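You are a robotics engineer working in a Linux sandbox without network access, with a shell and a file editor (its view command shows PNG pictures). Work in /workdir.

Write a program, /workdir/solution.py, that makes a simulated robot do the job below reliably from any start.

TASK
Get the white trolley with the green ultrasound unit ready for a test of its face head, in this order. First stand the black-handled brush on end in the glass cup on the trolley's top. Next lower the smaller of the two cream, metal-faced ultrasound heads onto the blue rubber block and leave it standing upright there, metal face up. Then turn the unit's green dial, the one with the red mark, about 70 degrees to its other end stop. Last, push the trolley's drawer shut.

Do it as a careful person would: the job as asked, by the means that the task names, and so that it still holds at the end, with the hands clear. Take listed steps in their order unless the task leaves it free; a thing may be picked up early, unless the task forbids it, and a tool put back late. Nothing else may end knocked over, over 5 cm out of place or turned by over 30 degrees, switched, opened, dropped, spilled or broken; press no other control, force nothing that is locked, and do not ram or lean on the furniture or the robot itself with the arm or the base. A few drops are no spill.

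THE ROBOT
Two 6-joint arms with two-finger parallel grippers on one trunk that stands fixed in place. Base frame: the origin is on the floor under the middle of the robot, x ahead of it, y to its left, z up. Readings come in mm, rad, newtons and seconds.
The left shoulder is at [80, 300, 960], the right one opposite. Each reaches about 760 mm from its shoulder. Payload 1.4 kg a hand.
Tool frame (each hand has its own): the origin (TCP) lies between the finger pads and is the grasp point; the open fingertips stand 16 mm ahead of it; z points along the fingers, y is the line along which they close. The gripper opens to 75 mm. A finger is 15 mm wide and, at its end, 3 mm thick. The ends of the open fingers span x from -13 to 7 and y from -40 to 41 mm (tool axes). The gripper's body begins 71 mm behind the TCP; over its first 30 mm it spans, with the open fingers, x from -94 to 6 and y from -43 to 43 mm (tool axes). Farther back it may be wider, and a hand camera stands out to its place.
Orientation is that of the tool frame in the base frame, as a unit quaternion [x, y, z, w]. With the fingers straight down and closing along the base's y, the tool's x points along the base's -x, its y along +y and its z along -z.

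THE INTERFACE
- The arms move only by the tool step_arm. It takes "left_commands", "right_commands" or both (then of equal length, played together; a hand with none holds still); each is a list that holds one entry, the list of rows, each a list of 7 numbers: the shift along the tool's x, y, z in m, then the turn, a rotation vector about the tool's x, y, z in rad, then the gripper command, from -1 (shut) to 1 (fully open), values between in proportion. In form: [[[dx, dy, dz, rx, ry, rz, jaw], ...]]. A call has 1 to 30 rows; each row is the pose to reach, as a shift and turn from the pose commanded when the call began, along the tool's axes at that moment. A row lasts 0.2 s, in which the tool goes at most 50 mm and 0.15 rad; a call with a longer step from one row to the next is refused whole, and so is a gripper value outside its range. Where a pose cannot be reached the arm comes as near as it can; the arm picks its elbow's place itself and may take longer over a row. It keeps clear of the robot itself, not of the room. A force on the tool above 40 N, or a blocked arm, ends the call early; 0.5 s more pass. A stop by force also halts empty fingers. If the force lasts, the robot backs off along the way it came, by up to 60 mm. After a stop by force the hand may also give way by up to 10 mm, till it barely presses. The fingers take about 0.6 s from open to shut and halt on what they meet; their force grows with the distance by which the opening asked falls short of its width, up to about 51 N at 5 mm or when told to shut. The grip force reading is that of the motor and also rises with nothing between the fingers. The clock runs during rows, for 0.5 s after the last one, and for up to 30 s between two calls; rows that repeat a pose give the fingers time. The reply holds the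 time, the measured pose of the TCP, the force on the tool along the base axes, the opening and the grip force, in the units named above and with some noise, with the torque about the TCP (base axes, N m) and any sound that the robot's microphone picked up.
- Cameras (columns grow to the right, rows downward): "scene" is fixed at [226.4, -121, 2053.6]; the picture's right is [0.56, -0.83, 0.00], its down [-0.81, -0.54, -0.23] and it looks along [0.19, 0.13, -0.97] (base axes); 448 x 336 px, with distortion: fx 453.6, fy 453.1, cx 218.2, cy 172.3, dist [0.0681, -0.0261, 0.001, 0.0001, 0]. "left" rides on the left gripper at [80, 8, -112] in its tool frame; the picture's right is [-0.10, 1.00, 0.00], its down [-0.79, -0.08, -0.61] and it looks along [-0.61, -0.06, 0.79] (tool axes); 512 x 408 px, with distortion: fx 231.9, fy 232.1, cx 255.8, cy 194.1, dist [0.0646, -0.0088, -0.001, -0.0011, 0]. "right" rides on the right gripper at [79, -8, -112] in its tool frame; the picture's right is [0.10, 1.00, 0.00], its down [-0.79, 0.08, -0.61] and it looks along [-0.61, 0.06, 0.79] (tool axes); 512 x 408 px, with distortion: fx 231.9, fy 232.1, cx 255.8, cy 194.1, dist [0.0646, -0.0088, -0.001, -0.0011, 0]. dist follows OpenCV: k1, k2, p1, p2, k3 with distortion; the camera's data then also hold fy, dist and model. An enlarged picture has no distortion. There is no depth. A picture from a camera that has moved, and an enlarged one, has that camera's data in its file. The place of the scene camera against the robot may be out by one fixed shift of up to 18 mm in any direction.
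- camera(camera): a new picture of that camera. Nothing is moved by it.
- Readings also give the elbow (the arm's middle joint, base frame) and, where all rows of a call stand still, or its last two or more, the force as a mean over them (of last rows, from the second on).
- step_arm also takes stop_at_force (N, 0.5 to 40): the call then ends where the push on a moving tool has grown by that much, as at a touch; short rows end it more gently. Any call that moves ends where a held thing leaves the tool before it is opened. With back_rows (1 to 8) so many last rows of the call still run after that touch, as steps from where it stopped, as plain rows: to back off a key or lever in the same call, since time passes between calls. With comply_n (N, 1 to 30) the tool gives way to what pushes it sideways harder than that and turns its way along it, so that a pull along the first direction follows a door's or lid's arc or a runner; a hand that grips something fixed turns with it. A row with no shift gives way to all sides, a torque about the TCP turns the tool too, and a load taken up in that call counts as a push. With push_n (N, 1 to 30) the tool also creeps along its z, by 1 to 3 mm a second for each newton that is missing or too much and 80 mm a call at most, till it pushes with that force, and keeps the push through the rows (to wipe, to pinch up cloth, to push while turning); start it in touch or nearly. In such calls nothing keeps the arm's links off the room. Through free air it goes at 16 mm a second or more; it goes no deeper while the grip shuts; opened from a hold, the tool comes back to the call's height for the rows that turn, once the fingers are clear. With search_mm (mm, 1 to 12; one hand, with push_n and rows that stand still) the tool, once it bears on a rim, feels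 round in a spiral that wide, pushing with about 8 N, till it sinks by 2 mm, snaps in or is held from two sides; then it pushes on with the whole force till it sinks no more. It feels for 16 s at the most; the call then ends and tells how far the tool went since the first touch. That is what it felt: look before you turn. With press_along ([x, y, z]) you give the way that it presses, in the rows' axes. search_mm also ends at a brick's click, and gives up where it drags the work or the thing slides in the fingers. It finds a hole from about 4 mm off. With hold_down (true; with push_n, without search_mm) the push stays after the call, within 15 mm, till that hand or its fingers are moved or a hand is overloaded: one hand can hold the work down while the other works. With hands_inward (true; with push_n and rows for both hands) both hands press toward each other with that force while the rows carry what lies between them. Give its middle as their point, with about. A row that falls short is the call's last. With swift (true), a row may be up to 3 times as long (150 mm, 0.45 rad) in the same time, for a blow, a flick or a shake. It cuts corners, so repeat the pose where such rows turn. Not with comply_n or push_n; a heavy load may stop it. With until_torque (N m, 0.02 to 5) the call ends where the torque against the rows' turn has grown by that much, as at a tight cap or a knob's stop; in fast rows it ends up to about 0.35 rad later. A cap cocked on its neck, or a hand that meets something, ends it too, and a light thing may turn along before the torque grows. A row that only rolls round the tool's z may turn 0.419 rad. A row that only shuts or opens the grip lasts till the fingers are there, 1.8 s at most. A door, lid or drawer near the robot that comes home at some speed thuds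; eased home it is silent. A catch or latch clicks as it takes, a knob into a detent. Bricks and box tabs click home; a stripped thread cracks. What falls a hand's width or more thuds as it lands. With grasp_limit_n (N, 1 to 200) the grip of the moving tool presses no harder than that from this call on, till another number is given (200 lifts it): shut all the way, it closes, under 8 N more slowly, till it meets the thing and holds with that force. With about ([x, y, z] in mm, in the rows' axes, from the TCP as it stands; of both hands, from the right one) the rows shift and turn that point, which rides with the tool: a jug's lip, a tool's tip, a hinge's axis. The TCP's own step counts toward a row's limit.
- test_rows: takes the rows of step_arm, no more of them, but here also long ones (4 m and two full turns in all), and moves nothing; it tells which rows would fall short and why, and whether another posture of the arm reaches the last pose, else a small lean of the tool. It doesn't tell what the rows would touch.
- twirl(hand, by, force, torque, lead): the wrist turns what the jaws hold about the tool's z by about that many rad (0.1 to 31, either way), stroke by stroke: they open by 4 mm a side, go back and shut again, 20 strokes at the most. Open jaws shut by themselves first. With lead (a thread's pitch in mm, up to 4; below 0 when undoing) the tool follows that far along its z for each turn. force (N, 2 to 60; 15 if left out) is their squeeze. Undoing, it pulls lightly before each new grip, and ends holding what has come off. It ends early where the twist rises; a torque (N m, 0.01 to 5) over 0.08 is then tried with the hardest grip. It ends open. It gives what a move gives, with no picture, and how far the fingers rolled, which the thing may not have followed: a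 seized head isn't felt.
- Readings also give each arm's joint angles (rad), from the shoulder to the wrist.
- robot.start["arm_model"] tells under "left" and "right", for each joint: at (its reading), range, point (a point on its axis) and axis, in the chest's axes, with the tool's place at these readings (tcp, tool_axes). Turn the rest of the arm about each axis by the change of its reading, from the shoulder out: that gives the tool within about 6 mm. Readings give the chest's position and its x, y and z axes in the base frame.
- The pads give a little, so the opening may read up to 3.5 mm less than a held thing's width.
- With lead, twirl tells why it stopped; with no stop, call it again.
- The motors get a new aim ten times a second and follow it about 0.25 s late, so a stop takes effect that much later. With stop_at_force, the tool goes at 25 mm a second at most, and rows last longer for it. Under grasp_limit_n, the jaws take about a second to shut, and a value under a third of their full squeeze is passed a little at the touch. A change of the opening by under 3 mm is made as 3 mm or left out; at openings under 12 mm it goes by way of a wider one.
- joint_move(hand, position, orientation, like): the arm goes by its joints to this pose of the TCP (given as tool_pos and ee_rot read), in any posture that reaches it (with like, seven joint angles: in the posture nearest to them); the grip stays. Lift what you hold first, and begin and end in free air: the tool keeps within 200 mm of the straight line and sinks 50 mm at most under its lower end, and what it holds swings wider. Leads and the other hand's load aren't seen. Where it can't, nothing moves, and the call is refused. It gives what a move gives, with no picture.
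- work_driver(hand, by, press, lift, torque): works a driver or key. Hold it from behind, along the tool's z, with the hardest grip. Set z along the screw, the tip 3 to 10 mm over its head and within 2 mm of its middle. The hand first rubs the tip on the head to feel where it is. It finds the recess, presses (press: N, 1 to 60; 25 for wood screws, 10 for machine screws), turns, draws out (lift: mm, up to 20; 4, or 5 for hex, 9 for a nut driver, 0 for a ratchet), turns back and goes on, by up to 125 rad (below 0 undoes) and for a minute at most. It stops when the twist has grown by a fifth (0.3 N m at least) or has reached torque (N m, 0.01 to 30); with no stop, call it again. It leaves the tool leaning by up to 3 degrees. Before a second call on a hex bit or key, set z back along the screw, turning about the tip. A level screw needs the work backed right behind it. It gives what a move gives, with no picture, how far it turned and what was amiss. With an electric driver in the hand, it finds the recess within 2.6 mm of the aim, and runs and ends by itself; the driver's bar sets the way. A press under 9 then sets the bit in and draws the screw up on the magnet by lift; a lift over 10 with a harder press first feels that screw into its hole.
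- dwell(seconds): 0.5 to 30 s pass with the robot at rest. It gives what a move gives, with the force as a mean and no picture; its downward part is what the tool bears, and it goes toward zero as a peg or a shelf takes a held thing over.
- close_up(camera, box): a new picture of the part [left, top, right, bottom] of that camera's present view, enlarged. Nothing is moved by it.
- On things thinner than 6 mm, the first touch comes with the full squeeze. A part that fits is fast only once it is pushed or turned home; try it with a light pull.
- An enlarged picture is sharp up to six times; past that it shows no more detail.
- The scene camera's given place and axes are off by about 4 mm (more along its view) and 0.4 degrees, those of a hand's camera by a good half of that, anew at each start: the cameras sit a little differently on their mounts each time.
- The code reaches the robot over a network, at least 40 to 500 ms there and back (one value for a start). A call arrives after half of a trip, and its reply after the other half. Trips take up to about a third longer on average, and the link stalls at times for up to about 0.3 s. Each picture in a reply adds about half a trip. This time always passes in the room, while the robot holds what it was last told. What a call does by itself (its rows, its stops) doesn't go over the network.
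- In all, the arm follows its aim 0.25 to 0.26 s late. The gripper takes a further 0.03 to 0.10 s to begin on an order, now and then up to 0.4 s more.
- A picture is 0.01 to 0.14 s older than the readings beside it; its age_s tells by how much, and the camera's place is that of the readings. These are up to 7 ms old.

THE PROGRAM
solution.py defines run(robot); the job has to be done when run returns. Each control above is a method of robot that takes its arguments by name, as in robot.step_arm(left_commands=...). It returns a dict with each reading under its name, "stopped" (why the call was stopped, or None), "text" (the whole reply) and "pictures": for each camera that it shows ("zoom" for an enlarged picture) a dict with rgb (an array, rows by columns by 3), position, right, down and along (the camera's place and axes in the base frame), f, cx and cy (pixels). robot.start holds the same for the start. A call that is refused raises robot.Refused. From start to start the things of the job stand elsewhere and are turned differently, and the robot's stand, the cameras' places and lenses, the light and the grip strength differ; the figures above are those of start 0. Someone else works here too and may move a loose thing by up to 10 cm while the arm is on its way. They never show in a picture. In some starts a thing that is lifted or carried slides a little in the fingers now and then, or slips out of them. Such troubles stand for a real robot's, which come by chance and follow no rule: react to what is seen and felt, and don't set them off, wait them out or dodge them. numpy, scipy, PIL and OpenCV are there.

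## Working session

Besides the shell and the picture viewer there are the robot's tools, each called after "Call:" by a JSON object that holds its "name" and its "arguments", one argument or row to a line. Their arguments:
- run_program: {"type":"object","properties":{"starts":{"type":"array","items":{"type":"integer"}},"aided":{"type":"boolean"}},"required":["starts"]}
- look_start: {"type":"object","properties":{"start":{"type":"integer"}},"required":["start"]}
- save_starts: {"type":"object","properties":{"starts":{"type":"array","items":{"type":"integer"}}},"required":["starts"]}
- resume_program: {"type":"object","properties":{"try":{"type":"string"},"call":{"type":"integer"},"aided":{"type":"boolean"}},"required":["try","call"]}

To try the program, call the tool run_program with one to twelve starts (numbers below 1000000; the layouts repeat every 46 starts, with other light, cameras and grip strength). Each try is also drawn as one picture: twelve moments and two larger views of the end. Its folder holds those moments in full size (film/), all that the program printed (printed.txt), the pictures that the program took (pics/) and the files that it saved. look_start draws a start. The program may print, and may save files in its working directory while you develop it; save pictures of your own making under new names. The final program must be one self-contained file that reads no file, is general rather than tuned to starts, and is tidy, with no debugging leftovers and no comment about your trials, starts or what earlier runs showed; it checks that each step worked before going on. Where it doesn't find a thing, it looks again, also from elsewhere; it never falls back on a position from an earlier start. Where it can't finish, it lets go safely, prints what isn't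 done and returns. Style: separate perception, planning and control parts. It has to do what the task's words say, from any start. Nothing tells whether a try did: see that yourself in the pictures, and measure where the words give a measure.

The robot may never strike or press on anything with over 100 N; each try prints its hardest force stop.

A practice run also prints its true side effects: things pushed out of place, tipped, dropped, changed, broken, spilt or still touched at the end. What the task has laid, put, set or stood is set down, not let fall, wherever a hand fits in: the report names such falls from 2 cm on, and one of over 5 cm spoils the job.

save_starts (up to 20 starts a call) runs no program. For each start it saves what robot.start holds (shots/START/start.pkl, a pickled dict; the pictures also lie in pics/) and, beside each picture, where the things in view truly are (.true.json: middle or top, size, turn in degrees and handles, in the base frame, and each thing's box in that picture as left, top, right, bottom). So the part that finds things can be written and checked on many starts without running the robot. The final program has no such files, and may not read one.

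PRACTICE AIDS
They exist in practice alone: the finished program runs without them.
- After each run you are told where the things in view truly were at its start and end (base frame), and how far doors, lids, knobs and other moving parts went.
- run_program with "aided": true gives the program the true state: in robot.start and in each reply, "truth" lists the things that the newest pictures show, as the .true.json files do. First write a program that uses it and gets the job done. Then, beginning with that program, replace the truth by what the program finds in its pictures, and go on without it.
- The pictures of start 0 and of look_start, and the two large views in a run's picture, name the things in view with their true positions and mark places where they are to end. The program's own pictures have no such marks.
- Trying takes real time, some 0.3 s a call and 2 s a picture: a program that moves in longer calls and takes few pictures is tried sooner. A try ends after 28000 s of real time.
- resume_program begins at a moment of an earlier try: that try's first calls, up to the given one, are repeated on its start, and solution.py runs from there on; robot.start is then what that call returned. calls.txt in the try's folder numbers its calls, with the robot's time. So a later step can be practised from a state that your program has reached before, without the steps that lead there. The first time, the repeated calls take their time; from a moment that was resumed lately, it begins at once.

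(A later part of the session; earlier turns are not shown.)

```bash
cd /workdir && cat src/6_control.py; cat t31.py; cat harness.py; cat mk.sh build.py
```

```text
# ======================================================================================================================
# Control
# ======================================================================================================================

class Trouble(Exception):
    """A step can't be finished."""


class Setback(Exception):
    """An attempt at a step went wrong; another may follow."""


Hold = namedtuple('Hold', 'name pose way_back opening')
WIDTHS = {'brush': (4, 14), 'head': (26, 54), 'dial': (16, 26)}


class Hand:
    """Moves one arm along true joint angles, allowing for what its readings miss and for its friction."""
    FRICTION = np.array([0.2, 0.5, 0.48, 0.34, 0.38, 0.3]) * DEG
    STIFFNESS = np.array([80., 80., 80., 10., 10., 10.]) * 1000
    ROW = np.array([0.14] * 3 + [46.] * 3)

    def __init__(self, robot, side, readings):
        self.robot, self.side, self.readings, self.arm = robot, side, readings, Arm(side)
        self.calibration, self.hold, self.clicks = None, None, 0
        self.way, self.trim, self.opening, self.moves = np.zeros(6), np.zeros(6), OPEN, 0
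        self.aim, self.aim_known = self.read(), False

    def read_tool(self):
        turn = Rotation.from_quat(self.readings[self.side + '_ee_rot']).as_matrix()
        return pose(turn, self.readings[self.side + '_tool_pos'])

    def read(self):
        return self.arm.solve(self.read_tool())[0]

    def width(self):
        return self.readings[self.side + '_grip_width']

    def force(self):
        return length(self.readings[self.side + '_wrist_force'])

    def has_hold(self):
        return bool(self.hold) and WIDTHS[self.hold.name][0] < self.width() < WIDTHS[self.hold.name][1]

    def joints(self):
        return self.read() + self.calibration.bias(self.side, self.read(), self.way)

    def tool(self):
        return inverse(self.calibration.trolley()) @ self.arm.tool(self.joints())

    def command(self, q, way):
        """The aim that brings the arm to rest at true angles q when it arrives moving that way."""
        read = q - self.calibration.bias(self.side, q - self.calibration.offsets(self.side), way)
        return np.clip(read + self.FRICTION * way + self.trim, self.arm.low + 0.005, self.arm.high - 0.005)

    def strain(self, q, force):
        """How far the aim has to lie beyond angles q for the soft joints to press with a force (N) at the tool."""
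        places = (inverse(self.calibration.trolley()) @ self.arm.tool(q[:, None] + 1e-4 * np.eye(7, 6, -1)))[..., :3, 3]
        return (places[:, 1:] - places[:, :1]) @ force / 1e-4 / self.STIFFNESS

    def play(self, aims, **options):
        """Sends aims as rows. A stop or a row that falls short is a setback."""
        for first in range(0, len(aims), 30):
            steps = inverse(self.arm.tool(self.aim)) @ self.arm.tool(np.array(aims[first:first + 30]))
            jaw = np.full(len(steps), 2 * self.opening / OPEN - 1)
            rows = np.c_[steps[:, :3, 3] / 1000, Rotation.from_matrix(steps[:, :3, :3]).as_rotvec(), jaw]
            try:
                reply = self.robot.step_arm(**{self.side + '_commands': [rows.tolist()]}, **options)
            except self.robot.Refused as refusal:
                self.lose_aim(refusal)
            self.readings.update(reply)
            self.aim, self.moves = aims[first:first + 30][-1], self.moves + 1
            self.clicks += 'click' in str(reply.get('heard'))
            short = 'out of reach' in reply['text']
            if reply['stopped'] or short and np.abs(rows[:, :6]).max() > 1e-6:
                self.lose_aim(reply['stopped'] or 'a pose was out of its reach')
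            self.aim_known &= not short

    def lose_aim(self, why):
        self.aim, self.aim_known, self.trim = self.read(), False, np.zeros(6)
        raise Setback(f'the {self.side} arm was stopped: {why}')

    def rows(self, aims, pace):
        """Rows along a fine line of aims, eased in and out; pace 1 is the fastest that a row allows."""
        tools = self.arm.tool(aims)
        steps = difference(tools[1:], tools[:-1]) / self.ROW
        effort = np.max([length(steps[:, :3]), length(steps[:, 3:]), np.abs(np.diff(aims, axis=0)).max(1) / 0.16], 0)
        done = np.r_[0, np.cumsum(effort + 1e-9)]
        count = int(done[-1] / pace) + 3
        speed = np.minimum(np.minimum(np.arange(count) + 1, count - np.arange(count)) / 2, 1)
        return list(np.stack([np.interp(np.cumsum(speed) / speed.sum() * done[-1], done, a) for a in aims.T], 1))

    def follow(self, waypoints, pace, corners=False, force=0 * UP):
        """Moves through true joint waypoints, slowing down at each if they are corners."""
        rows, before, aim = [], self.joints(), self.aim
        for leg in np.reshape(waypoints, (-1, 1, 6)) if corners else [waypoints]:
            points = np.r_[[before], leg]
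            fine = np.concatenate([np.linspace(a, b, int(np.abs(b - a).max() / 0.01) + 3)[1:]
                                   for a, b in zip(points, points[1:])])
            ways = []
            for q in fine:
                self.way, before = np.clip(self.way + (q - before) / (0.1 * DEG), -1, 1), q
                ways.append(self.way)
            aims = self.command(fine, np.array(ways)) + self.strain(fine, force)
            rows += self.rows(np.concatenate([np.linspace(aim, aims[0], 5), aims]), pace)
            aim = aims[-1]
        self.play(rows + [aim])

    def travel(self, route, pace):
        """Moves along a route through free air."""
        self.trim = np.zeros(6)
        self.follow(route[1:], pace, corners=True)
        if length(difference(self.arm.tool(self.joints()), self.arm.tool(route[-1]))[3:]) > 30:
            self.lose_aim('it did not arrive')

    def settle(self, q, tolerance):
        """Corrects the aim until the tool is at true angles q."""
        for _ in range(3):
            miss = difference(self.arm.tool(q), self.arm.tool(self.joints()))
            if length(miss[3:]) < tolerance and length(miss[:3]) < tolerance * 0.6 * DEG:
                break
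            error = q - self.joints()
            way = np.where(np.abs(error) > 0.06 * DEG, np.sign(error), self.way)
            self.trim = np.clip(self.trim + np.where(way == self.way, 0.9, 0.3) * error, -3 * DEG, 3 * DEG)
            self.way = way
            self.play(self.rows(np.linspace(self.aim, self.command(q, way), 5), 0.5))

    def line(self, goal, pace, tolerance=None, force=0 * UP):
        """Moves the tool straight to a pose in the trolley's frame, or through several, pressing with a force."""
        stops = np.concatenate([[self.tool()], np.reshape(goal, (-1, 4, 4))])
        tools = np.concatenate([slide(a, b, 8)[1:] for a, b in zip(stops, stops[1:])])
        q, bend = self.arm.solve(self.calibration.trolley() @ tools)
        if bend.min() < -0.02 or np.abs(np.diff(np.r_[[self.joints()], q], axis=0)).max() > 0.5:
            raise Setback(f'the {self.side} arm cannot go straight there')
        self.follow(q, pace, force=force)
        if tolerance:
            self.settle(q[-1], tolerance)

    def retreat(self, distance):
        """Draws the fingers straight back, by that much or as far as the arm allows."""
        tools = self.tool() @ shift(z=-np.linspace(0, distance, 9))
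        q, bend = self.arm.solve(self.calibration.trolley() @ tools)
        able = np.cumprod((bend[1:] > 0) & (np.abs(np.diff(q, axis=0)).max(1) < 0.4), dtype=bool)
        if able.any():
            self.follow(q[1:][able], 0.3)

    def grip(self, opening, force=None):
        self.opening = opening
        self.play([self.aim] * 3, **({'grasp_limit_n': force} if force else {}))
        return self.width()

    def rise(self):
        """From the start: up and back, away from whatever is under the fingers."""
        tool = self.read_tool()
        self.play(self.rows(self.arm.solve(slide(tool, shift(x=-80, z=130) @ tool, 20))[0], 0.6))

    def swing_out(self):
        """From there: aside, out of the scene camera's view of the work."""
        self.play(self.rows(np.linspace(self.aim, self.arm.rest, 40), 0.6))

    def restate_aim(self):
        """Gives the arm its present aim as an absolute pose, since rows count from the aim."""
        if not self.aim_known:
            tool = self.arm.tool(self.aim)
            try:
                self.readings.update(self.robot.joint_move(
                    hand=self.side, position=tool[:3, 3].tolist(),
                    orientation=Rotation.from_matrix(tool[:3, :3]).as_quat().tolist(),
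                    like=list(self.readings[self.side + '_joint angles'])))
            except self.robot.Refused:
                return
            self.aim_known, self.moves = True, self.moves + 1

    def body(self, forearm_only):
        """The balls that make up the arm, in the trolley's frame."""
        parts = LINK_BALLS + ([] if forearm_only else [np.r_[PALM_BALLS, finger_balls(self.width())]])
        return self.arm.balls(self.joints(), parts, inverse(self.calibration.trolley()))


class Eyes:
    """Takes pictures, keeps the calibration up with them and turns them into views."""

    def __init__(self, robot, hands, screens, rng):
        self.robot, self.hands, self.screens, self.rng = robot, hands, screens, rng
        self.lenses = robot.start['pictures']
        self.mounts = {side: inverse(hand.read_tool()) @ given_pose(self.lenses[side]) for side, hand in hands.items()}
        self.mounts['scene'] = given_pose(self.lenses['scene'])
        self.calibration, self.placed, self.white, self.aligned = None, {}, {}, dict.fromkeys(self.mounts, 0)

    def state(self, name):
        return (None, None) if name == 'scene' else (self.hands[name].read(), self.hands[name].way)

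    def window(self, name, camera, point, span):
        """The box of the camera's picture that holds all within span of a point; None if the point is outside."""
        lens, local = self.lenses[name], carry(inverse(camera), [point])[0]
        size, slope = np.array(lens['rgb'].shape[1::-1]), local[:2] / max(local[Z], 1)
        bent = 1 + np.polyval(np.r_[lens.get('dist', [0, 0])[1::-1], 0], min(slope @ slope, 3))
        middle = slope * bent * lens['f'] + (lens['cx'], lens['cy'])
        if local[Z] < 40 or (np.abs(middle - size / 2) > size * 0.62).any():
            return None
        half = size * np.clip(span * lens['f'] / local[Z] / size[1] * np.hypot(1, length(slope)), 1 / 12, 0.5)
        middle = np.clip(middle, half, size - half)
        return np.r_[middle - half, middle + half].round().astype(int).tolist()

    def shoot(self, name, box=None):
        box = box or [0, 0, *self.lenses[name]['rgb'].shape[1::-1]]
        return Picture(self.robot.close_up(camera=name, box=box)['pictures']['zoom'])

    def mask(self, name, picture, camera):
        """Marks what the robot itself hides."""
        picture.conceal(camera, np.concatenate([hand.body(side == name) for side, hand in self.hands.items()]))
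        if name != 'scene':
            finger = np.array(FINGER_HULL) + (0, self.hands[name].width() / 2, 0)
            picture.conceal(self.calibration.mount(name), NO_BALLS, [PALM_HULL, finger, finger * (1, -1, 1)])

    def use(self, trolley):
        self.calibration = Calibration(trolley, {side: hand.arm for side, hand in self.hands.items()}, self.mounts)
        for hand in self.hands.values():
            hand.calibration = self.calibration

    def fit(self, name, picture):
        """Aligns a picture with the trolley; a good fit adds to the calibration."""
        guess, doubt = self.calibration.predict(name, *self.state(name))
        self.mask(name, picture, guess)
        picture.screens = self.screens() + (-6, 6, -6, 6, 0, 3)
        for slack, least in ((0, 0.42), (25, 0.5)):
            camera, information, count, share = align(picture, guess, doubt + slack * Calibration.NOISE, self.rng)
            if count > 25 and share > least:
                self.calibration.add(name, *self.state(name), camera, information)
                self.aligned[name] += 1
                return camera, count
        return guess, 0

    def find_trolley(self):
        wide, found = self.shoot('scene'), []
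        for trolley in guess_trolley(wide):
            self.use(trolley)
            wide.cover[:] = 1e4
            camera, count = self.fit('scene', wide)
            found.append((count, self.calibration.trolley()))
        count, trolley = max(found, key=lambda entry: entry[0], default=(0, None))
        if count:
            self.use(trolley)
            camera = self.calibration.predict('scene')[0]
            picture = self.shoot('scene', self.window('scene', camera, (0, 130, 900), 360))
            camera, _ = self.fit('scene', picture)
            self.placed['scene'], self.white['scene'] = (0, camera), View(picture, camera).white
        return count > 0

    def view(self, name, point, span):
        """A fresh view of the surroundings of a point, or None if this camera isn't turned there."""
        moves = 0 if name == 'scene' else self.hands[name].moves
        box = self.window(name, self.calibration.predict(name, *self.state(name))[0], point, span)
        if box is None:
            return None
        if self.placed.get(name, [None])[0] != moves:
            picture = self.shoot(name)
            camera, count = self.fit(name, picture)
            if not self.aligned[name]:
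                return None
            view = View(picture, camera, self.white.get(name))
            self.placed[name], self.white[name] = (moves, camera), view.white
            if box[2] - box[0] > 0.6 * picture.size[0]:
                return view
        picture, camera = self.shoot(name, box), self.placed[name][1]
        self.mask(name, picture, camera)
        return View(picture, camera, self.white[name])

    def views(self, point, span, names=('left', 'right', 'scene')):
        return [view for view in (self.view(name, point, span) for name in names) if view]


import sys,re,pickle
from replay import *
np.set_printoptions(precision=0,suppress=True,linewidth=220)
rng=np.random.default_rng(0)
for run in sys.argv[1:]:
    log=open('runs/%s/log.txt'%run).read()
    pos=[int(m) for m in re.findall(r'^\[(\d+)\] find_standing',log,re.M)][:5]
    neg=[int(m) for m in re.findall(r'^\[(\d+)\] find_cup',log,re.M) if int(m)<pos[0]][:1]
    bd=bool(int(re.findall(r'pinch_brush bd(\d)',log)[-1]))
    tb=[(int(a),np.array(eval(b))) for a,b in re.findall(r'^\[(\d+)\] +TRUE mask brush \((\(.*?\))',log,re.M)]
    cups=[(int(a),eval(b)) for a,b in re.findall(r'^\[(\d+)\] find_cup Match\(v(\[.*?\])',log,re.M)]
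    cup=standing(*[c for a,c in cups if a<=pos[0]][-1]); cur={}; prevk=0
    for k,name,v,eyes in replay('runs/'+run,max(pos)):
        if k>prevk+1: cur={}
        prevk=k; cur[name]=v
        px,d=v.picture.project(carry(cup,[(0,0,120)]))
        vis=d[0]>30 and (np.abs(px[0]-v.picture.size/2)<v.picture.size*.45).all()
        if k in pos:
            m=find_standing_brush(list(cur.values()),cup,bd,rng); t=[b for a,b in tb if a<=k][-1]
            print(run[4:],k,'bd%d'%bd,'POS s%s f%s e%.0f'%(m.shown*100,m.fit*100,m.score),'err',carry(m.pose,[(0,0,87)])[0]-t,flush=True)
        elif k<=neg[0] and vis:
            m=find_standing_brush([v],cup,bool(k%2),rng)
            if m.shown[0]>.2: print(run[4:],k,'bd%d'%(k%2),'     neg s%s f%s e%.0f'%(m.shown*100,m.fit*100,m.score),flush=True)
# ---------------- development harness (not part of the final program)
import pickle, sys, time, traceback
np.set_printoptions(precision=1, suppress=True, linewidth=200)
_LOG = open('log.txt', 'w'); _REC = []; _S = dict(n=0, truth={}, job=None, pics=0)
_NAMES = {'mask brush': 'brush', 'stick cup': 'cup', 'face ultrasound head': 'head', 'test block': 'block'}
def _log(*a):
    print('[%d]' % _S['n'], *a, file=_LOG, flush=True)
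def _short(v):
    if isinstance(v, Plan): return 'Plan(c%.1f clr%.0f p%s z%s)' % (v.cost, v.clearance, v.tools[-1][:3, 3], v.tools[-1][:3, 2] * 100)
    if isinstance(v, Move): return 'Move(c%.1f %s %s %s)' % (v.cost, v.side, _short(v.pick), _short(v.place))
    if isinstance(v, Match): return 'Match(v%s z%.0f s%s f%s e%.0f)' % (np.round(v.values, 2).tolist(), v.pose[2, 3], (v.shown * 100).astype(int), (v.fit * 100).astype(int), v.score)
    if isinstance(v, tuple): return '(' + ', '.join(_short(x) for x in v) + ')'
    if isinstance(v, np.ndarray) and v.shape == (4, 4): return 'T%s' % v[:3, 3]
    if isinstance(v, np.ndarray) and v.size > 8: return 'array%s' % (v.shape,)
    if isinstance(v, float): return '%.2f' % v
    return str(v)[:150]
def _truth(reply):
    for t in reply.get('truth') or []:
        if t['name'] == 'white trolley drawer' and 'F' not in _S:
            v = -unit(t['axis']); _S['F'] = pose(np.stack([[v[1], -v[0], 0], v, UP], 1), np.r_[np.array(t['centre'][:2]) + v[:2] * (t['now'] - 100), 0])
    for t in reply.get('truth') or []:
        if 'F' not in _S: break
        if t['name'] in _NAMES:
            val = (tuple(carry(inverse(_S['F']), [t['centre']])[0].round().astype(int).tolist()), round(t.get('yaw', 0) - np.arctan2(_S['F'][1, 0], _S['F'][0, 0]) / DEG), t.get('tilt'))
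        elif 'now' in t: val = t['now']
        else: continue
        if _S['truth'].get(t['name']) != val: _log('      TRUE', t['name'], val)
        _S['truth'][t['name']] = val
class _Proxy:
    def __init__(self, robot):
        self._r = robot; self.start = robot.start; self.Refused = robot.Refused; _REC.append(('start', {}, robot.start)); _truth(robot.start)
    def __getattr__(self, name):
        def call(**kw):
            try: r = getattr(self._r, name)(**kw)
            except self.Refused as e:
                _log('REFUSED', name, e); raise
            _S['n'] += 1
            if name == 'close_up':
                _S['pics'] += 1; _log('   pic', _S['pics'], kw['camera'], kw['box'])
            elif r.get('stopped') or r.get('heard') or 'out of reach' in r.get('text', ''): _log('   REPLY', r.get('stopped'), r.get('heard'), [l for l in r['text'].splitlines() if 'out of reach' in l])
            _REC.append((name, kw, {k: v for k, v in r.items()})); _truth(r)
            return r
        return call
def _trace(owner, name, after=None):
    f = owner[name] if isinstance(owner, dict) else getattr(owner, name)
    def g(*a, **k):
        t0 = time.time(); r = f(*a, **k)
        _log(name, after(r, *a, **k) if after else _short(r), '%.1fs' % (time.time() - t0) if time.time() - t0 > 2 else '')
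        return r
    if isinstance(owner, dict): owner[name] = g
    else: setattr(owner, name, g)
    return g
def _at(h, goal=None):
    T = h.tool(); e = '' if goal is None else 'miss %s %s' % (difference(T, goal)[3:], difference(T, goal)[:3] / DEG)
    return '%s at %s %s w%.1f F%s' % (h.side, T[:3, 3], e, h.width(), np.array(h.readings[h.side + '_wrist_force']))
for _n in [n for n in list(globals()) if n.startswith('find_') or n in ('plan_brush_shift', 'plan_head', 'plan_dial', 'plan_drawer', 'plan_view', 'plan_drawer_pull', 'plan_brush_drag', 'plan_dial_rub')]:
    _g = _trace(globals(), _n)
    for _k, _v in list(globals().get('LOOKS', {}).items()):
        _v.finders[:] = [_g if _f.__name__ == _n else _f for _f in _v.finders]
_trace(Hand, 'line', lambda r, h, goal, *a, **k: _at(h, np.reshape(goal, (-1, 4, 4))[-1]))
_trace(Hand, 'settle', lambda r, h, q, *a: _at(h, inverse(h.calibration.trolley()) @ h.arm.tool(q)) + ' trim %s' % (h.trim / DEG))
_trace(Hand, 'grip', lambda r, h, *a, **k: '%s ' % (a,) + _at(h))
_trace(Job, 'travel', lambda r, j, h, q, *a, **k: _at(h, inverse(h.calibration.trolley()) @ h.arm.tool(q)) + ' dq %s' % ((h.joints() - q) / DEG * h.way))
_trace(Job, 'review_head', lambda r, j, h: 'off %.1f lean %.1f' % (r[0], r[1] / DEG))
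_trace(Job, 'pinch_brush', lambda r, j, h, p: 'bd%d %s' % (j.bristles_down, _short(p)))
_align = align
def align(picture, guess, doubt, rng):
    r = _align(picture, guess, doubt, rng); e = difference(r[0], guess); _log('   align n%d f%.2f' % r[2:], e[:3] / DEG, e[3:]); return r
_run = run
def run(robot):
    import builtins
    _print = builtins.print
    def both(*a, **k):
        if 'file' not in k: _log('PRINT', *a)
        _print(*a, **k)
    globals()['print'] = both
    t0 = time.time()
    try: _run(_Proxy(robot))
    except Exception: both(traceback.format_exc()[-900:])
    both('calls', _S['n'], 'pics', _S['pics'], '%.0fs' % (time.time() - t0))
    pickle.dump(_REC, open('rec.pkl', 'wb'))
#!/bin/bash
# usage: mk.sh mode...  -> solution.py with harness and the given self-made mishaps
python build.py harness.py
if [ $# -gt 0 ]; then echo "_MODES = '$*'.split()" >> solution.py; cat inject.py >> solution.py; fi
import glob,sys
def text(): return ''.join(open(f).read() for f in sorted(glob.glob('/workdir/src/*.py'))).rstrip()+'\n'
if __name__=='__main__':
    t=text(); open('/workdir/core.py','w').write(t)
    if len(sys.argv)>1: open('/workdir/solution.py','w').write(t+''.join('\n\n'+open(f).read() for f in sys.argv[1:] if f!='clean'))
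    print(len(t.splitlines()),'lines; longest',max(map(len,t.splitlines())))
```

```bash
cd /workdir && cat src/1_geometry.py src/2_models.py
```

```text
"""Gets the ultrasound trolley ready: brush into the cup, face head onto the block, dial turned, drawer shut.

Lengths are in mm, angles in rad. All work is done in the trolley's frame: x runs along its front from left to
right, y from its front to its back, z up from the floor. Parts: geometry, models, perception, planning, control, job.
"""
import copy
from collections import namedtuple

import cv2
import numpy as np
from scipy.sparse.csgraph import dijkstra
from scipy.spatial.transform import Rotation

# ======================================================================================================================
# Geometry
# ======================================================================================================================

X, Y, Z = 0, 1, 2
UP, FRONT = np.array([0., 0., 1.]), np.array([0., -1., 0.])
DEG = np.pi / 180


def unit(v):
    v = np.asarray(v, float)
    return v / (np.linalg.norm(v, axis=-1, keepdims=True) + 1e-12)


def length(v):
    return np.linalg.norm(v, axis=-1)


def vectors(x, y, z):
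    return np.stack(np.broadcast_arrays(x, y, z), -1).astype(float)


def grid(*axes):
    return np.stack(np.meshgrid(*axes, indexing='ij'), -1).reshape(-1, len(axes)).astype(float)


def pose(turn=np.eye(3), place=(0., 0., 0.)):
    """One 4x4 pose or a stack of them."""
    turn, place = np.asarray(turn, float), np.asarray(place, float)
    result = np.zeros(np.broadcast_shapes(turn.shape[:-2], place.shape[:-1]) + (4, 4))
    result[..., :3, :3], result[..., :3, 3], result[..., 3, 3] = turn, place, 1
    return result


def shift(x=0., y=0., z=0.):
    return pose(place=vectors(x, y, z))


def spin(axis, angle):
    angle = np.asarray(angle, float)
    i, j = (axis + 1) % 3, (axis + 2) % 3
    result = np.zeros(angle.shape + (4, 4))
    result[..., axis, axis] = result[..., 3, 3] = 1
    result[..., i, i] = result[..., j, j] = np.cos(angle)
    result[..., j, i], result[..., i, j] = np.sin(angle), -np.sin(angle)
    return result


def inverse(frame):
    back = np.swapaxes(frame[..., :3, :3], -1, -2)
    return pose(back, -(back @ frame[..., :3, 3:])[..., 0])


def carry(frame, points):
    """Points (n x 3) of a frame, or of each of a stack of frames, in the outer frame."""
    return np.asarray(points, float) @ np.swapaxes(frame[..., :3, :3], -1, -2) + frame[..., None, :3, 3]


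def facing(place, z_axis, x_hint):
    z_axis = unit(z_axis)
    y_axis = unit(np.cross(z_axis, x_hint))
    return pose(np.stack(np.broadcast_arrays(np.cross(y_axis, z_axis), y_axis, z_axis), -1), place)


def nudged(frame, change):
    """The frame turned about its own origin by change[:3] and moved by change[3:], both in the outer axes."""
    turn = Rotation.from_rotvec(change[..., :3].reshape(-1, 3)).as_matrix().reshape(change.shape[:-1] + (3, 3))
    return pose(turn @ frame[..., :3, :3], frame[..., :3, 3] + change[..., 3:])


def difference(frame, reference):
    """The change that nudges the reference into the frame."""
    turn = frame[..., :3, :3] @ np.swapaxes(reference[..., :3, :3], -1, -2)
    moved = frame[..., :3, 3] - reference[..., :3, 3]
    return np.concatenate([Rotation.from_matrix(turn.reshape(-1, 3, 3)).as_rotvec().reshape(moved.shape), moved], -1)


def slide(start, end, steps):
    """Poses along the straight way from start to end, both included; for stacks, along the second axis."""
    change = difference(end, start)[..., None, :] * np.linspace(0, 1, steps + 1)[:, None]
    return nudged(start[..., None, :, :], change)


def ray_entry(eye, rays, boxes):
    """Where each ray first enters each box, in lengths of that ray; infinite for a miss."""
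    boxes = np.asarray(boxes, np.float32) - np.repeat(eye, 2).astype(np.float32)
    slope = 1 / np.where(np.abs(rays) < 1e-9, 1e-9, rays).astype(np.float32)
    near, far = 0., np.inf
    for axis in (X, Y, Z):
        low, high = slope[..., axis, None] * boxes[:, 2 * axis], slope[..., axis, None] * boxes[:, 2 * axis + 1]
        near, far = np.maximum(near, np.minimum(low, high)), np.minimum(far, np.maximum(low, high))
    return np.where(near < far, near, np.inf)


def chain(start, end, count, radius):
    return [(*centre, radius) for centre in np.linspace(start, end, count)]


# ======================================================================================================================
# Models: the arms
# ======================================================================================================================

class Arm:
    """Kinematics of one arm in the base frame. Joints: yaw, three pitches, wrist swing, roll."""
    SHOULDER, UPPER, FORE, ELBOW, WRIST, TOOL_X, TOOL_Z = 20., 264., 245., 60., 74.2, 43.8, 166.1
    JOINTS = [0, 1, 3, 4, 5, 6]
    ZERO = np.array([0, 0, 0, 0, np.pi / 2, 0])
    RANGE = np.array([[-2.583, 3.019], [-1.536, 2.059], [0.035, 3.054], [-1.536, 1.536], [0.035, 3.107],
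                      [-2.059, 2.059]])
    MASSES = [((0, 0, 130), 1.2), ((-55, 0, 130), 0.9), ((-30, 0, 55), 0.45), ((0, 0, 10), 0.4), ((-40, 0, -85), 0.7)]

    def __init__(self, side):
        self.side = side
        mirror = 1 if side == 'left' else -1
        self.base = np.array([60., 300. * mirror, 960.])
        self.sign = np.array([-mirror, 1, 1, 1, -mirror, -mirror])
        ends = (self.RANGE - self.ZERO[:, None]) * self.sign[:, None]
        self.low, self.high = ends.min(1), ends.max(1)
        self.rest = np.array([22. * mirror, -8, 98, 80, 0, 45 * mirror]) * DEG

    def links(self, q):
        """Frames of the upper arm, the forearm, the two wrist links and the tool."""
        q = np.moveaxis(np.asarray(q, float), -1, 0)
        upper = shift(*self.base) @ spin(Z, q[0]) @ shift(x=self.SHOULDER) @ spin(Y, q[1])
        fore = upper @ shift(z=self.UPPER) @ spin(Y, q[2])
        wrist = fore @ shift(x=-self.ELBOW, z=self.FORE) @ spin(Y, q[3])
        swing = wrist @ shift(z=self.WRIST) @ spin(X, q[4])
        return [upper, fore, wrist, swing, swing @ spin(Z, q[5]) @ shift(x=self.TOOL_X, z=self.TOOL_Z)]

    def tool(self, q):
        return self.links(q)[-1]

    def balls(self, q, parts, frame=np.eye(4)):
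        """Balls fixed to the links, in the base frame or as carried by another."""
        return np.concatenate([carry_balls(frame @ link, part) for link, part in zip(self.links(q), parts)],
                              -2).astype(np.float32)

    def solve(self, tool):
        """Joint angles for tool poses, and how far the elbow is from stretched (negative: out of reach)."""
        turn = tool[..., :3, :3]
        wrist = tool[..., :3, 3] - turn[..., Z] * self.TOOL_Z - turn[..., X] * self.TOOL_X - self.base
        yaw = np.arctan2(wrist[..., Y], wrist[..., X])
        local = spin(Z, -yaw)[..., :3, :3] @ turn
        pitch = np.arctan2(local[..., X, Z], local[..., Z, Z]) % (2 * np.pi)
        out = length(wrist[..., :2]) - self.SHOULDER - self.WRIST * np.sin(pitch)
        rise = wrist[..., Z] - self.WRIST * np.cos(pitch)
        fore = np.hypot(self.FORE, self.ELBOW)
        cosine = (out ** 2 + rise ** 2 - self.UPPER ** 2 - fore ** 2) / (2 * self.UPPER * fore)
        bend = np.arccos(np.clip(cosine, -1, 1))
        shoulder = np.arctan2(out, rise) - np.arctan2(fore * np.sin(bend), self.UPPER + fore * np.cos(bend))
        elbow = bend + np.arctan2(self.ELBOW, self.FORE)
        q = np.stack([yaw, shoulder, elbow, pitch - shoulder - elbow, -np.arcsin(np.clip(local[..., Y, Z], -1, 1)),
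                      np.arctan2(local[..., Y, X], local[..., Y, Y])], -1)
        return q, np.where(cosine > 1, 1 - cosine, bend)

    def weight(self, q):
        """Torque of the arm's own weight on each joint (N m)."""
        links = self.links(q)
        torque = np.zeros(np.shape(q))
        for joint, (link, axis) in enumerate([(0, Y), (1, Y), (2, Y), (3, X), (3, Z)], start=1):
            for frame, (centre, mass) in list(zip(links, self.MASSES))[joint - 1:]:
                lever = (carry(frame, [centre])[..., 0, :] - links[link][..., :3, 3]) / 1000
                torque[..., joint] += (links[link][..., :3, axis] * np.cross(lever, -9.81 * mass * UP)).sum(-1)
        return torque


LINK_BALLS = [np.array(balls, float) for balls in (
    chain((0, 0, 60), (0, 0, 264), 5, 40),
    chain((0, 0, 0), (-55, 0, 55), 2, 42) + chain((-60, 0, 90), (-60, 0, 245), 6, 37),
    chain((0, 0, 30), (-60, 0, 45), 3, 27) + chain((-45, 0, 72), (-65, 0, 72), 2, 37),
    chain((0, 0, -5), (0, 0, 65), 4, 32))]
PALM_BALLS = np.array([(88, 0, -122, 24)] + chain((0, 0, -122), (60, 0, -122), 4, 9)
                      + [(x, y, -86, 17) for x in (-8, -32, -56, -80) for y in (-28, 0, 28)], float)
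ROUGH_BALLS = [part[::2] for part in LINK_BALLS] + [np.array(
    [(88, 0, -122, 24)] + [(x, y, -80, 26) for x in (-12, -72) for y in (-26, 26)]
    + [(-4, y, z, 22) for y in (-24, 24) for z in (-38, -4)], float)]
FINGER_SECTIONS = [(14, 4, (-6, -1, 4)), (7, 6, (-10, -3, 3)), (-2, 9, (-14, 1)), (-14, 12, (-20, 0)),
                   (-28, 16, (-28, -2)), (-44, 20, (-42, -22, -3)), (-62, 24, (-80, -55, -30, -5))]
FINGER_HULL = [(6, 0, 16), (6, 3, 16), (-8, 0, 16), (-8, 3, 16), (7, 0, -72), (7, 26, -68), (-90, 0, -62),
               (-90, 26, -62), (6, 20, -45)]
PALM_HULL = grid((-94, 8), (-46, 46), (-74, -100))
TRUNK = [[-75, 165, -430, 430, 780, 880, 0], [-100, 50, -60, 60, 0, 2500, 30], [60, 60, 300, 300, 860, 1000, 62],
         [60, 60, -300, -300, 860, 1000, 62], [-3000, 3000, -3000, 3000, 1500, 3000, 0]]
OPEN, FINGERTIP = 75., 16.


def finger_balls(opening):
    return np.array([(x, side * (opening + thick) / 2, z, thick / 2)
                     for side in (-1, 1) for z, thick, xs in FINGER_SECTIONS for x in xs])


def carry_balls(frame, balls):
    centres = carry(frame, balls[:, :3])
    return np.concatenate([centres, np.broadcast_to(balls[:, 3:], centres.shape[:-1] + (1,))], -1)


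# ======================================================================================================================
# Models: the trolley and the things on it. Boxes are [x from, x to, y from, y to, z from, z to].
# ======================================================================================================================

TOP = 765.
BOARD = [-277, 277, -13, 379, 747.3, TOP]
UNIT = [-160, 250, 61, 321, 782, 1032.7]
PANEL = [-144.8, 234.5, 59, 61, 815.5, 900.7]
SCREEN = [23.3, 217, 231, 232, 1080, 1179]
MONITOR = [12, 228, 232, 255, 1069, 1190]
RAILS = [[-298, -283, 0, 364, 798, 822], [283, 298, 0, 364, 798, 822]]
POSTS = [[x, x + 21, y, y + 36, 0, 824] for x in (-301, 280) for y in (-20.5, 348)]
DRAWER_FRONT = np.array([-275.6, 275.6, -21.4, -7.5, 637.5, 744.2])
KNOB, DRAWER_TRAVEL, TRAY = np.array([0, -38.5, 708]), 270., 650.
DIAL = np.array([170, 40.5, 853])
DIAL_RADIUS, DIAL_SWEEP, MARK_HEIGHT = 11., 70 * DEG, 1.4
BUTTONS = [np.array([45, 55.8, 857]), np.array([-95, 55.6, 857])]
SOLIDS = np.array([UNIT, PANEL, BOARD] + RAILS + POSTS + [MONITOR], float)


def drawer_walls(out):
    """The front and the two sides of the drawer when it is that far out."""
    front = DRAWER_FRONT - (0, 0, out, out, 0, 0)
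    return np.array([front] + [[x, x + 28, front[2], BOARD[2], *front[4:]] for x in (-276, 248)])


def ground(y):
    """The height that a thing lies at when its middle is that far back: on the trolley's top or in the drawer."""
    return np.where(y > BOARD[2] - 3, TOP, TRAY)


def in_drawer(frame):
    return frame[Z, 3] < DRAWER_FRONT[5]


def lies(frame):
    return abs(frame[Z, Z]) < 0.5


def lathe(tint, profile, weight=1., step=3.):
    """A patch of colour on a surface of revolution about z, from a profile of (height, radius)."""
    points, normals = [], []
    for (z0, r0), (z1, r1) in zip(profile, profile[1:]):
        rings = max(round(np.hypot(z1 - z0, r1 - r0) / step), 1)
        for t in (np.arange(rings) + .5) / rings:
            radius = r0 + t * (r1 - r0)
            count = max(round(2 * np.pi * radius / step), 1)
            angle = (np.arange(count) + 0.618 * len(points)) * 2 * np.pi / count
            points.append(vectors(radius * np.cos(angle), radius * np.sin(angle), z0 + t * (z1 - z0)))
            normals.append(unit(vectors((z1 - z0) * np.cos(angle), (z1 - z0) * np.sin(angle), r0 - r1)))
    return tint, np.concatenate(points), np.concatenate(normals), weight * step ** 2


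def sheet(tint, points, normal, area):
    return tint, points, np.tile(np.array(normal, float), (len(points), 1)), area


class Outline:
    """The edges that a body of revolution shows: its two sides, and rims given as (height, radius, upward lean)."""

    def __init__(self, profile, rims):
        heights, radii = np.array(profile, float).T
        self.z = np.arange(heights[0] + 1.5, heights[-1], 3)
        self.radius = np.interp(self.z, heights, radii)
        self.flare = np.interp(self.z + .5, heights, radii) - np.interp(self.z - .5, heights, radii)
        angle = np.arange(24) * np.pi / 12
        outward = vectors(np.cos(angle), np.sin(angle), 0)
        self.rim = np.concatenate([outward * radius + z * UP for z, radius, _ in rims])
        self.rim_normal = np.concatenate([outward + lean * UP for _, _, lean in rims])

    def seen_from(self, eyes):
        """Points, tangents and the length of edge that each stands for, for eyes (n x 1 x 3) in the body's frame."""
        cosine = (self.radius + self.flare * (eyes[..., Z] - self.z)) / (length(eyes[..., :2]) + 1e-6)
        parts = []
        for side in (-1, 1):
            angle = np.arctan2(eyes[..., Y], eyes[..., X]) + side * np.arccos(np.clip(cosine, -1, 1))
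            outward = vectors(np.cos(angle), np.sin(angle), 0)
            points = outward * self.radius[:, None] + self.z[:, None] * UP
            parts.append((points, outward * self.flare[:, None] + UP,
                          3 * (np.abs(cosine) < 1) * length(unit(eyes - points)[..., :2])))
        rim = np.broadcast_to(self.rim, (len(eyes),) + self.rim.shape)
        front = (self.rim_normal * (eyes - rim)).sum(-1) > 0
        parts.append((rim, unit(np.cross(UP, rim)), front * length(rim[..., :2]) * np.pi / 12))
        return [np.concatenate(part, 1) for part in zip(*parts)]


Shape = namedtuple('Shape', 'patches outline', defaults=[None])
BRUSH_LENGTH, FERRULE = 175., 128.
HEAD_HEIGHT, CUP_HEIGHT, CUP_FLOOR, BLOCK_HEIGHT = 138., 90., 7., 36.
BRUSH = Shape([lathe('dark', [(1, 3.6), (115, 5)], 1, 2), lathe('gold', [(117, 5.2), (140, 5.2)], 4, 2),
               lathe('hair', [(144, 4), (172, 4)], 1, 2)],
              Outline([(0, 3.6), (115, 5), (140, 5.2)], [(0, 3, -1), (116, 5.2, 0), (140.5, 5.2, 0)]))
HEAD = Shape([lathe('plain', [(4, 13.5), (12, 16.3), (75, 15.4), (106, 23.7), (118, 24)], 0.5, 4),
              lathe('sage', [(119, 25), (130, 25), (130, 22)], 4, 2.5)],
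             Outline([(0, 9.5), (4, 13.5), (12, 16.3), (75, 15.4), (106, 23.7), (118, 24.2), (120, 25), (130, 25)],
                     [(0, 9.5, -0.6), (119, 24.7, 0), (130, 24.7, 0.5), (138, 20.5, 3)]))
CUP = Shape([lathe('amber', [(2, 29), (90, 31.5), (90, 0)], 1, 4), lathe('clear', [(0, 39), (5, 35)], 5, 4)],
            Outline([(0, 29), (90, 31.5)], [(0, 29, 0), (90, 31.5, 9)]))
BLOCK_TOP = grid(*[np.arange(-40, 41, 4)] * 2, [BLOCK_HEIGHT])
BLOCK_SIDE = grid([42], np.arange(-36, 37, 4), np.arange(14, 33, 4))
BLOCK = Shape([sheet('blue', BLOCK_TOP[length(BLOCK_TOP[:, :2]) < 52], UP, 16)] + [
    sheet('blue', carry(spin(Z, a), BLOCK_SIDE), (np.cos(a), np.sin(a), 0), 16) for a in np.arange(4) * np.pi / 2])
DRAWER_KNOB = Shape([lathe('black', [(-7, 14.5), (-2, 14), (0, 10), (0, 0)], 1, 2),
                     sheet('pale', grid(np.r_[-60:-33:4, 36:61:4], np.arange(-20, 21, 4), [-17]), UP, 4),
                     sheet('pale', grid(np.arange(-60, 61, 4), [36], (-28, -24, -20)), (0, 1, 0), 6)])
BALLS = {'brush': np.array(chain((0, 0, 5), (0, 0, 169), 12, 6)),
         'head': np.array(chain((0, 0, 15), (0, 0, 85), 4, 18) + [(0, 0, 105, 23), (0, 0, 121, 25)])}
NO_BALLS = np.zeros((0, 4))
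```

```bash
cd /workdir && cat src/3_views.py
```

```text
# ======================================================================================================================
# Perception: pictures, and where their camera stands against the trolley
# ======================================================================================================================

class Picture:
    """An undistorted picture. Colour is held as log brightness, greenness and blueness."""

    def __init__(self, data):
        self.f, self.centre = data['f'], np.array([data['cx'], data['cy']])
        self.size = np.array(data['rgb'].shape[1::-1])
        self.given = given_pose(data)
        red, green, blue = np.moveaxis(np.log(cv2.GaussianBlur(data['rgb'].astype(np.float32), (0, 0), 0.7) + 12), 2, 0)
        self.colour = np.dstack([(red + green + blue) / 3, green - (red + blue) / 2, blue - red])
        self.cover = np.full(red.shape, 1e4, np.float32)
        self.pose, self.screens = None, np.zeros((0, 6))

    def project(self, points, camera=None):
        """Pixels and depths of points."""
        local = carry(inverse(self.pose if camera is None else camera), points)
        return local[..., :2] / np.maximum(local[..., 2:], 1.) * self.f + self.centre, local[..., Z]

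    def rays(self, pixels, camera):
        return np.concatenate([(pixels - self.centre) / self.f, np.ones_like(pixels[..., :1])], -1) @ camera[:3, :3].T

    def conceal(self, camera, balls, hulls=()):
        """Notes the depth of what stands in the way: balls, and convex hulls close to the camera."""
        pixels, depths = self.project(balls[:, :3], camera)
        layer = np.full_like(self.cover, 1e4)
        for k in np.argsort(-depths):
            slant = np.hypot(1, length(pixels[k] - self.centre) / self.f)
            if depths[k] > balls[k, 3] + 10 and np.abs(pixels[k]).max() < 5000:
                radius = balls[k, 3] * self.f / depths[k] * slant + 2
                cv2.circle(layer, pixels[k].astype(int).tolist(), int(radius), float(depths[k]), -1)
        for hull in hulls:
            outline = cv2.convexHull(np.clip(self.project(hull, camera)[0], -8000, 8000).astype(np.int32))
            cv2.fillConvexPoly(layer, outline, 0.)
            cv2.polylines(layer, [outline], True, 0., int(self.f / 35) + 1)
        self.cover = np.minimum(self.cover, layer)


def given_pose(data):
    axes = np.stack([data['right'], data['down'], data['along']], 1)
    return pose(Rotation.from_matrix(axes).as_matrix(), data['position'])


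def sample(image, pixels, smooth=True):
    """Values of an image at pixels; zero outside it."""
    flat = pixels.reshape(-1, 2).astype(np.float32)
    padded = np.concatenate([flat, np.zeros((1024 - len(flat) % 1024, 2), np.float32)]).reshape(-1, 1024, 2)
    values = cv2.remap(image, padded, None, cv2.INTER_LINEAR if smooth else cv2.INTER_NEAREST)
    return values.reshape((-1,) + image.shape[2:])[:len(flat)].reshape(pixels.shape[:-1] + image.shape[2:])


def box_outline(box, rounding, eye, step):
    """Points of a rounded box's outline as seen from the eye, each with its direction and outward normal."""
    low, high = np.array(box[::2], float) + rounding, np.array(box[1::2], float) - rounding
    pieces = [np.zeros((0, 3, 3))]
    for axis in (X, Y, Z):
        across, count = [(axis + 1) % 3, (axis + 2) % 3], int((high[axis] - low[axis]) / step)
        for corner in grid((-1, 1), (-1, 1)):
            centre = np.where(corner > 0, high[across], low[across])
            to_eye = eye[across] - centre
            for side in (-1, 1):
                angle = np.arctan2(to_eye[1], to_eye[0]) + side * np.arccos(min(rounding / length(to_eye), 1))
                normal = np.array([np.cos(angle), np.sin(angle)])
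                if count > 0 and (normal * corner > 0).all():
                    piece = np.zeros((count, 3, 3))
                    piece[:, 0, axis] = low[axis] + (np.arange(count) + .5) * (high[axis] - low[axis]) / count
                    piece[:, 0, across], piece[:, 1, axis], piece[:, 2, across] = centre + rounding * normal, 1, normal
                    pieces.append(piece)
    return np.concatenate(pieces)


def knob_outline(front, depth, radius, eye):
    """The outline of a round knob that stands out from the panel."""
    angle = np.arange(16) * np.pi / 8
    normal = vectors(np.cos(angle), 0, np.sin(angle))
    points = front + radius * normal + np.outer(normal @ (eye - front) > 0, (0, depth, 0))
    return np.stack([points, np.cross(normal, (0, 1, 0)), normal], 1)


def landmarks(eye, step, screens):
    """The trolley's edges that show from the eye, and the colour step that each should have from outside in."""
    board = box_outline(BOARD, 1, eye, step)
    parts = [(box_outline(UNIT, 12.8, eye, step), (0, 8, 0)),
             (box_outline(PANEL, 0, eye, step), (1, -5, 0)),
             (box_outline(SCREEN, 0, eye, step), (-0.8, 0, 0)),
             (board[(board[:, 0, Y] < 0) & (board[:, 1, X] > 0)], (3, 0, 0)),
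             (knob_outline(DIAL, 18.5, DIAL_RADIUS, eye), (-0.6, 2, 0)),
             (knob_outline(BUTTONS[0], 3.2, 10.5, eye), (-0.6, 2, 0))]
    edges = np.concatenate([outline for outline, _ in parts])
    contrast = np.concatenate([np.tile(colour, (len(outline), 1)) for outline, colour in parts])
    solids = np.r_[np.array([UNIT, BOARD, MONITOR] + RAILS + POSTS) + [5, -5] * 3, screens]
    shown = ray_entry(eye, edges[:, 0] - eye, solids).min(1) > 1
    return edges[shown], contrast[shown].astype(np.float32)


class Edges:
    """The trolley's landmarks as one picture should show them from a camera pose."""

    def __init__(self, picture, camera, step=8., margin=60):
        edges, contrast = landmarks(camera[:3, 3], step, picture.screens)
        pixels, depth = picture.project(edges[:, 0], camera)
        along, outward = (picture.project(edges[:, 0] + edges[:, k], camera)[0] - pixels for k in (1, 2))
        normal = unit(along[:, ::-1] * (1, -1))
        keep = (depth > 30) & (pixels > -margin).all(1) & (pixels < picture.size + margin).all(1)
        self.picture, self.camera = picture, camera
        self.points, self.contrast = edges[keep, 0], contrast[keep]
        self.pixels, self.depth = pixels[keep], depth[keep]
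        self.normal = (normal * np.sign((normal * outward).sum(1, keepdims=True)))[keep]
        self.share = np.minimum(length(along)[keep] * step / 6, 1)

    def scores(self, cameras, gap):
        """How well the edges show for each of many camera poses near this one."""
        pixels, depth = self.picture.project(self.points, cameras)
        inner, outer = pixels - gap * self.normal, pixels + gap * self.normal
        step = ((sample(self.picture.colour, inner) - sample(self.picture.colour, outer)) * self.contrast).sum(-1)
        shown = np.minimum(sample(self.picture.cover, inner), sample(self.picture.cover, outer)) > depth
        return (np.clip(step - 0.15, -0.15, 0.6) * shown) @ self.share

    def offsets(self, reach):
        """For each edge point: pixels to the nearest fitting colour step, its clearness, and whether it is in view."""
        steps = np.arange(-reach - 3, reach + 4)
        line = self.pixels[:, None] + steps[:, None] * self.normal[:, None]
        along = self.normal[:, None, ::-1] * (1.5, -1.5)
        colour = np.mean([sample(self.picture.colour, line + k * along) for k in (-1, 0, 1)], 0)
        level = (colour * self.contrast[:, None]).sum(-1)
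        free = np.all([sample(self.picture.cover, line + k * along, False) > self.depth[:, None] for k in (-2, 2)], 0)
        fall = (level[:, :-4] + level[:, 1:-3] - level[:, 3:-1] - level[:, 4:]) / 2
        free = free[:, :-6] & free[:, 3:-3] & free[:, 6:]
        middle = fall[:, 1:-1]
        peaks = free & (middle >= fall[:, :-2]) & (middle > fall[:, 2:]) & (middle > 0.2)
        merit = peaks * np.minimum(middle, 0.8 + 0.1 * middle) * np.exp(-0.5 * (steps[3:-3] / reach) ** 2)
        best, rows = merit.argmax(1), np.arange(len(merit))
        before, peak, after = fall[rows, best], fall[rows, best + 1], fall[rows, best + 2]
        offset = best - reach + np.clip(0.5 * (before - after) / np.minimum(before - 2 * peak + after, -1e-6), -1, 1)
        return offset, peaks[rows, best] * np.clip((peak - 0.2) / 0.4, 0, 1), free[:, reach]

    def slopes(self):
        """Pixels that each edge moves outward for a nudge of the camera."""
        sideways = (self.normal * (self.pixels - self.picture.centre)).sum(1) / self.picture.f
        pull = self.picture.f / self.depth[:, None] * np.c_[self.normal, -sideways] @ self.camera[:3, :3].T
        return np.c_[np.cross(pull, self.points - self.camera[:3, 3]), -pull]


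def align(picture, guess, doubt, rng):
    """Fits the camera's pose to the trolley's edges, given a guess and its covariance.

    Returns the pose, the information that the edges gave, and the count and share of edge points that fit."""
    edges = Edges(picture, guess, 12.)
    change, root = np.zeros(6), np.linalg.cholesky(doubt)
    if len(edges.points) < 15:
        return guess, np.zeros((6, 6)), 0, 0.
    blur = np.median(length(edges.slopes() @ root))
    if blur > 3:
        for scale, gap in ((1.2, 5), (0.5, 4), (0.2, 3)):
            tries = change + rng.normal(size=(2500, 6)) @ root.T * scale
            change = tries[edges.scores(nudged(guess, tries), gap).argmax()]
    prior = np.linalg.inv(doubt)
    for reach in (12, 9, 7, 5, 4, 3, 3) if blur > 3 else (6, 4, 3, 3):
        edges = Edges(picture, nudged(guess, change))
        offset, clear, shown = edges.offsets(reach)
        slopes, step = edges.slopes(), np.zeros(6)
        for spread in np.geomspace(reach / 2, max(reach / 6, 0.6), 6):
            weight = clear * edges.share / ((1 + ((offset - slopes @ step) / spread) ** 2) * (1.2 + spread)) ** 2
            information = slopes.T @ (slopes * weight[:, None])
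            step = np.linalg.solve(information + prior, slopes.T @ (weight * offset) - prior @ change)
        change = change + step
    fitting = edges.share @ ((clear > 0.1) & (np.abs(offset - slopes @ step) < 1.2))
    return nudged(guess, change), information, fitting, fitting / max(edges.share @ shown, 1)


def guess_trolley(picture):
    """Likely poses of the trolley in the base frame, best first: its outline is tried around each green patch."""
    green = picture.colour[..., 1] > np.median(picture.colour[..., 1]) + 0.07
    _, _, stats, middles = cv2.connectedComponentsWithStats(cv2.erode(green.astype(np.uint8), np.ones((3, 3))))
    middle, eye, found = np.reshape(UNIT, (3, 2)).mean(1), picture.given[:3, 3], []
    for patch in 1 + np.argsort(-stats[1:, cv2.CC_STAT_AREA])[:3]:
        ray = picture.rays(middles[patch], picture.given)
        depth = (middle[Z] + 30 - eye[Z]) / min(ray[Z], -1e-3)
        spots = (eye + depth * ray)[:2] + grid(*[np.arange(-220, 221, 20)] * 2)
        if length(spots).min() > 1200:
            continue
        for yaw in np.arange(0, 360, 5) * DEG:
            frames = shift(*spots.T) @ spin(Z, yaw) @ shift(-middle[X], -middle[Y])
            cameras = inverse(frames) @ picture.given
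            edges = Edges(picture, cameras[len(spots) // 2], 24.)
            scores = edges.scores(cameras, max(14 * picture.f / depth, 2.5))
            found.append((scores.max(), frames[scores.argmax()]))
    return [frame for _, frame in sorted(found, key=lambda entry: -entry[0])[:3]]


class Calibration:
    """Estimates the trolley's pose, the cameras' mounts and what the joint readings miss, from aligned pictures."""
    TROLLEY, SCENE = slice(0, 3), slice(3, 9)
    ARMS = {'left': slice(9, 33), 'right': slice(33, 57)}
    ARM_MEAN = np.r_[np.zeros(6), [0, 0.05, 0.1, 0.4, 0.3, 0], [-0.12] + [-0.04] * 5, np.zeros(6)] * DEG
    ARM_SPREAD = np.r_[[2.6 * DEG] * 5, 3.5 * DEG, np.array([1e-3, 0.1, 0.15, 0.4, 0.6, 0.6]) * DEG, [0.08 * DEG] * 6,
                       [0.25 * DEG] * 3, [2.2] * 3]
    NOISE = np.diag([0.12 * DEG] * 3 + [0.7] * 3) ** 2

    def __init__(self, trolley, arms, mounts):
        self.arms, self.mounts, self.records = arms, mounts, []
        place = [trolley[X, 3], trolley[Y, 3], np.arctan2(trolley[Y, X], trolley[X, X])]
        self.mean = np.r_[place, np.zeros(6), self.ARM_MEAN, self.ARM_MEAN]
        self.spread = np.r_[20, 20, 3 * DEG, [0.4 * DEG] * 3, [11] * 3, self.ARM_SPREAD, self.ARM_SPREAD]
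        self.state, self.root = self.mean.copy(), np.diag(self.spread)

    def trolley(self, state=None):
        x, y, yaw = (self.state if state is None else state)[..., self.TROLLEY].T
        return shift(x, y) @ spin(Z, yaw)

    def offsets(self, side):
        return self.state[self.ARMS[side]][:6]

    def bias(self, side, q, way=0., state=None):
        """What to add to joint readings: offset, bending under the arm's weight, and play after moving that way."""
        own = (self.state if state is None else state)[..., self.ARMS[side]]
        return own[..., :6] + own[..., 6:12] * self.arms[side].weight(q) + own[..., 12:18] * way

    def mount(self, side, state=None):
        return nudged(self.mounts[side], (self.state if state is None else state)[..., self.ARMS[side]][..., 18:])

    def camera(self, name, q, way, state):
        if name == 'scene':
            placed = nudged(self.mounts[name], state[..., self.SCENE])
        else:
            placed = self.arms[name].tool(q + self.bias(name, q, way, state)) @ self.mount(name, state)
        return inverse(self.trolley(state)) @ placed

    def linearised(self, name, q, way):
        states = self.state + 1e-3 * np.r_[np.zeros((1, len(self.state))), np.diag(self.spread)]
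        cameras = self.camera(name, q, way, states)
        return cameras[0], difference(cameras[1:], cameras[0]).T / (1e-3 * self.spread)

    def predict(self, name, q=None, way=None):
        """A camera's pose in the trolley's frame, and its covariance."""
        camera, slopes = self.linearised(name, q, way)
        return camera, slopes @ self.root @ self.root.T @ slopes.T + 2 * self.NOISE

    def add(self, name, q, way, camera, information):
        """Takes in one aligned picture; pictures that disagree with the rest count for little."""
        information = information @ np.linalg.inv(np.eye(6) + self.NOISE @ information)
        self.records = [r for r in self.records if r[0] != name or (q is not None and np.abs(r[1] - q).max() > 1e-3)]
        self.records.append((name, q, way, camera, information))
        for round_ in range(4):
            matrix, pull = np.diag(self.spread ** -2.), (self.mean - self.state) / self.spread ** 2
            for name, q, way, camera, information in self.records:
                expected, slopes = self.linearised(name, q, way)
                miss = difference(camera, expected)
                trust = 1 / (1 + miss @ information @ miss / 20) if round_ > 1 else 1
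                matrix += trust * slopes.T @ information @ slopes
                pull += trust * slopes.T @ information @ miss
            scaled = np.linalg.inv(matrix * np.outer(self.spread, self.spread))
            self.state = self.state + self.spread * (scaled @ (self.spread * pull))
        self.root = self.spread[:, None] * np.linalg.cholesky((scaled + scaled.T) / 2)
```

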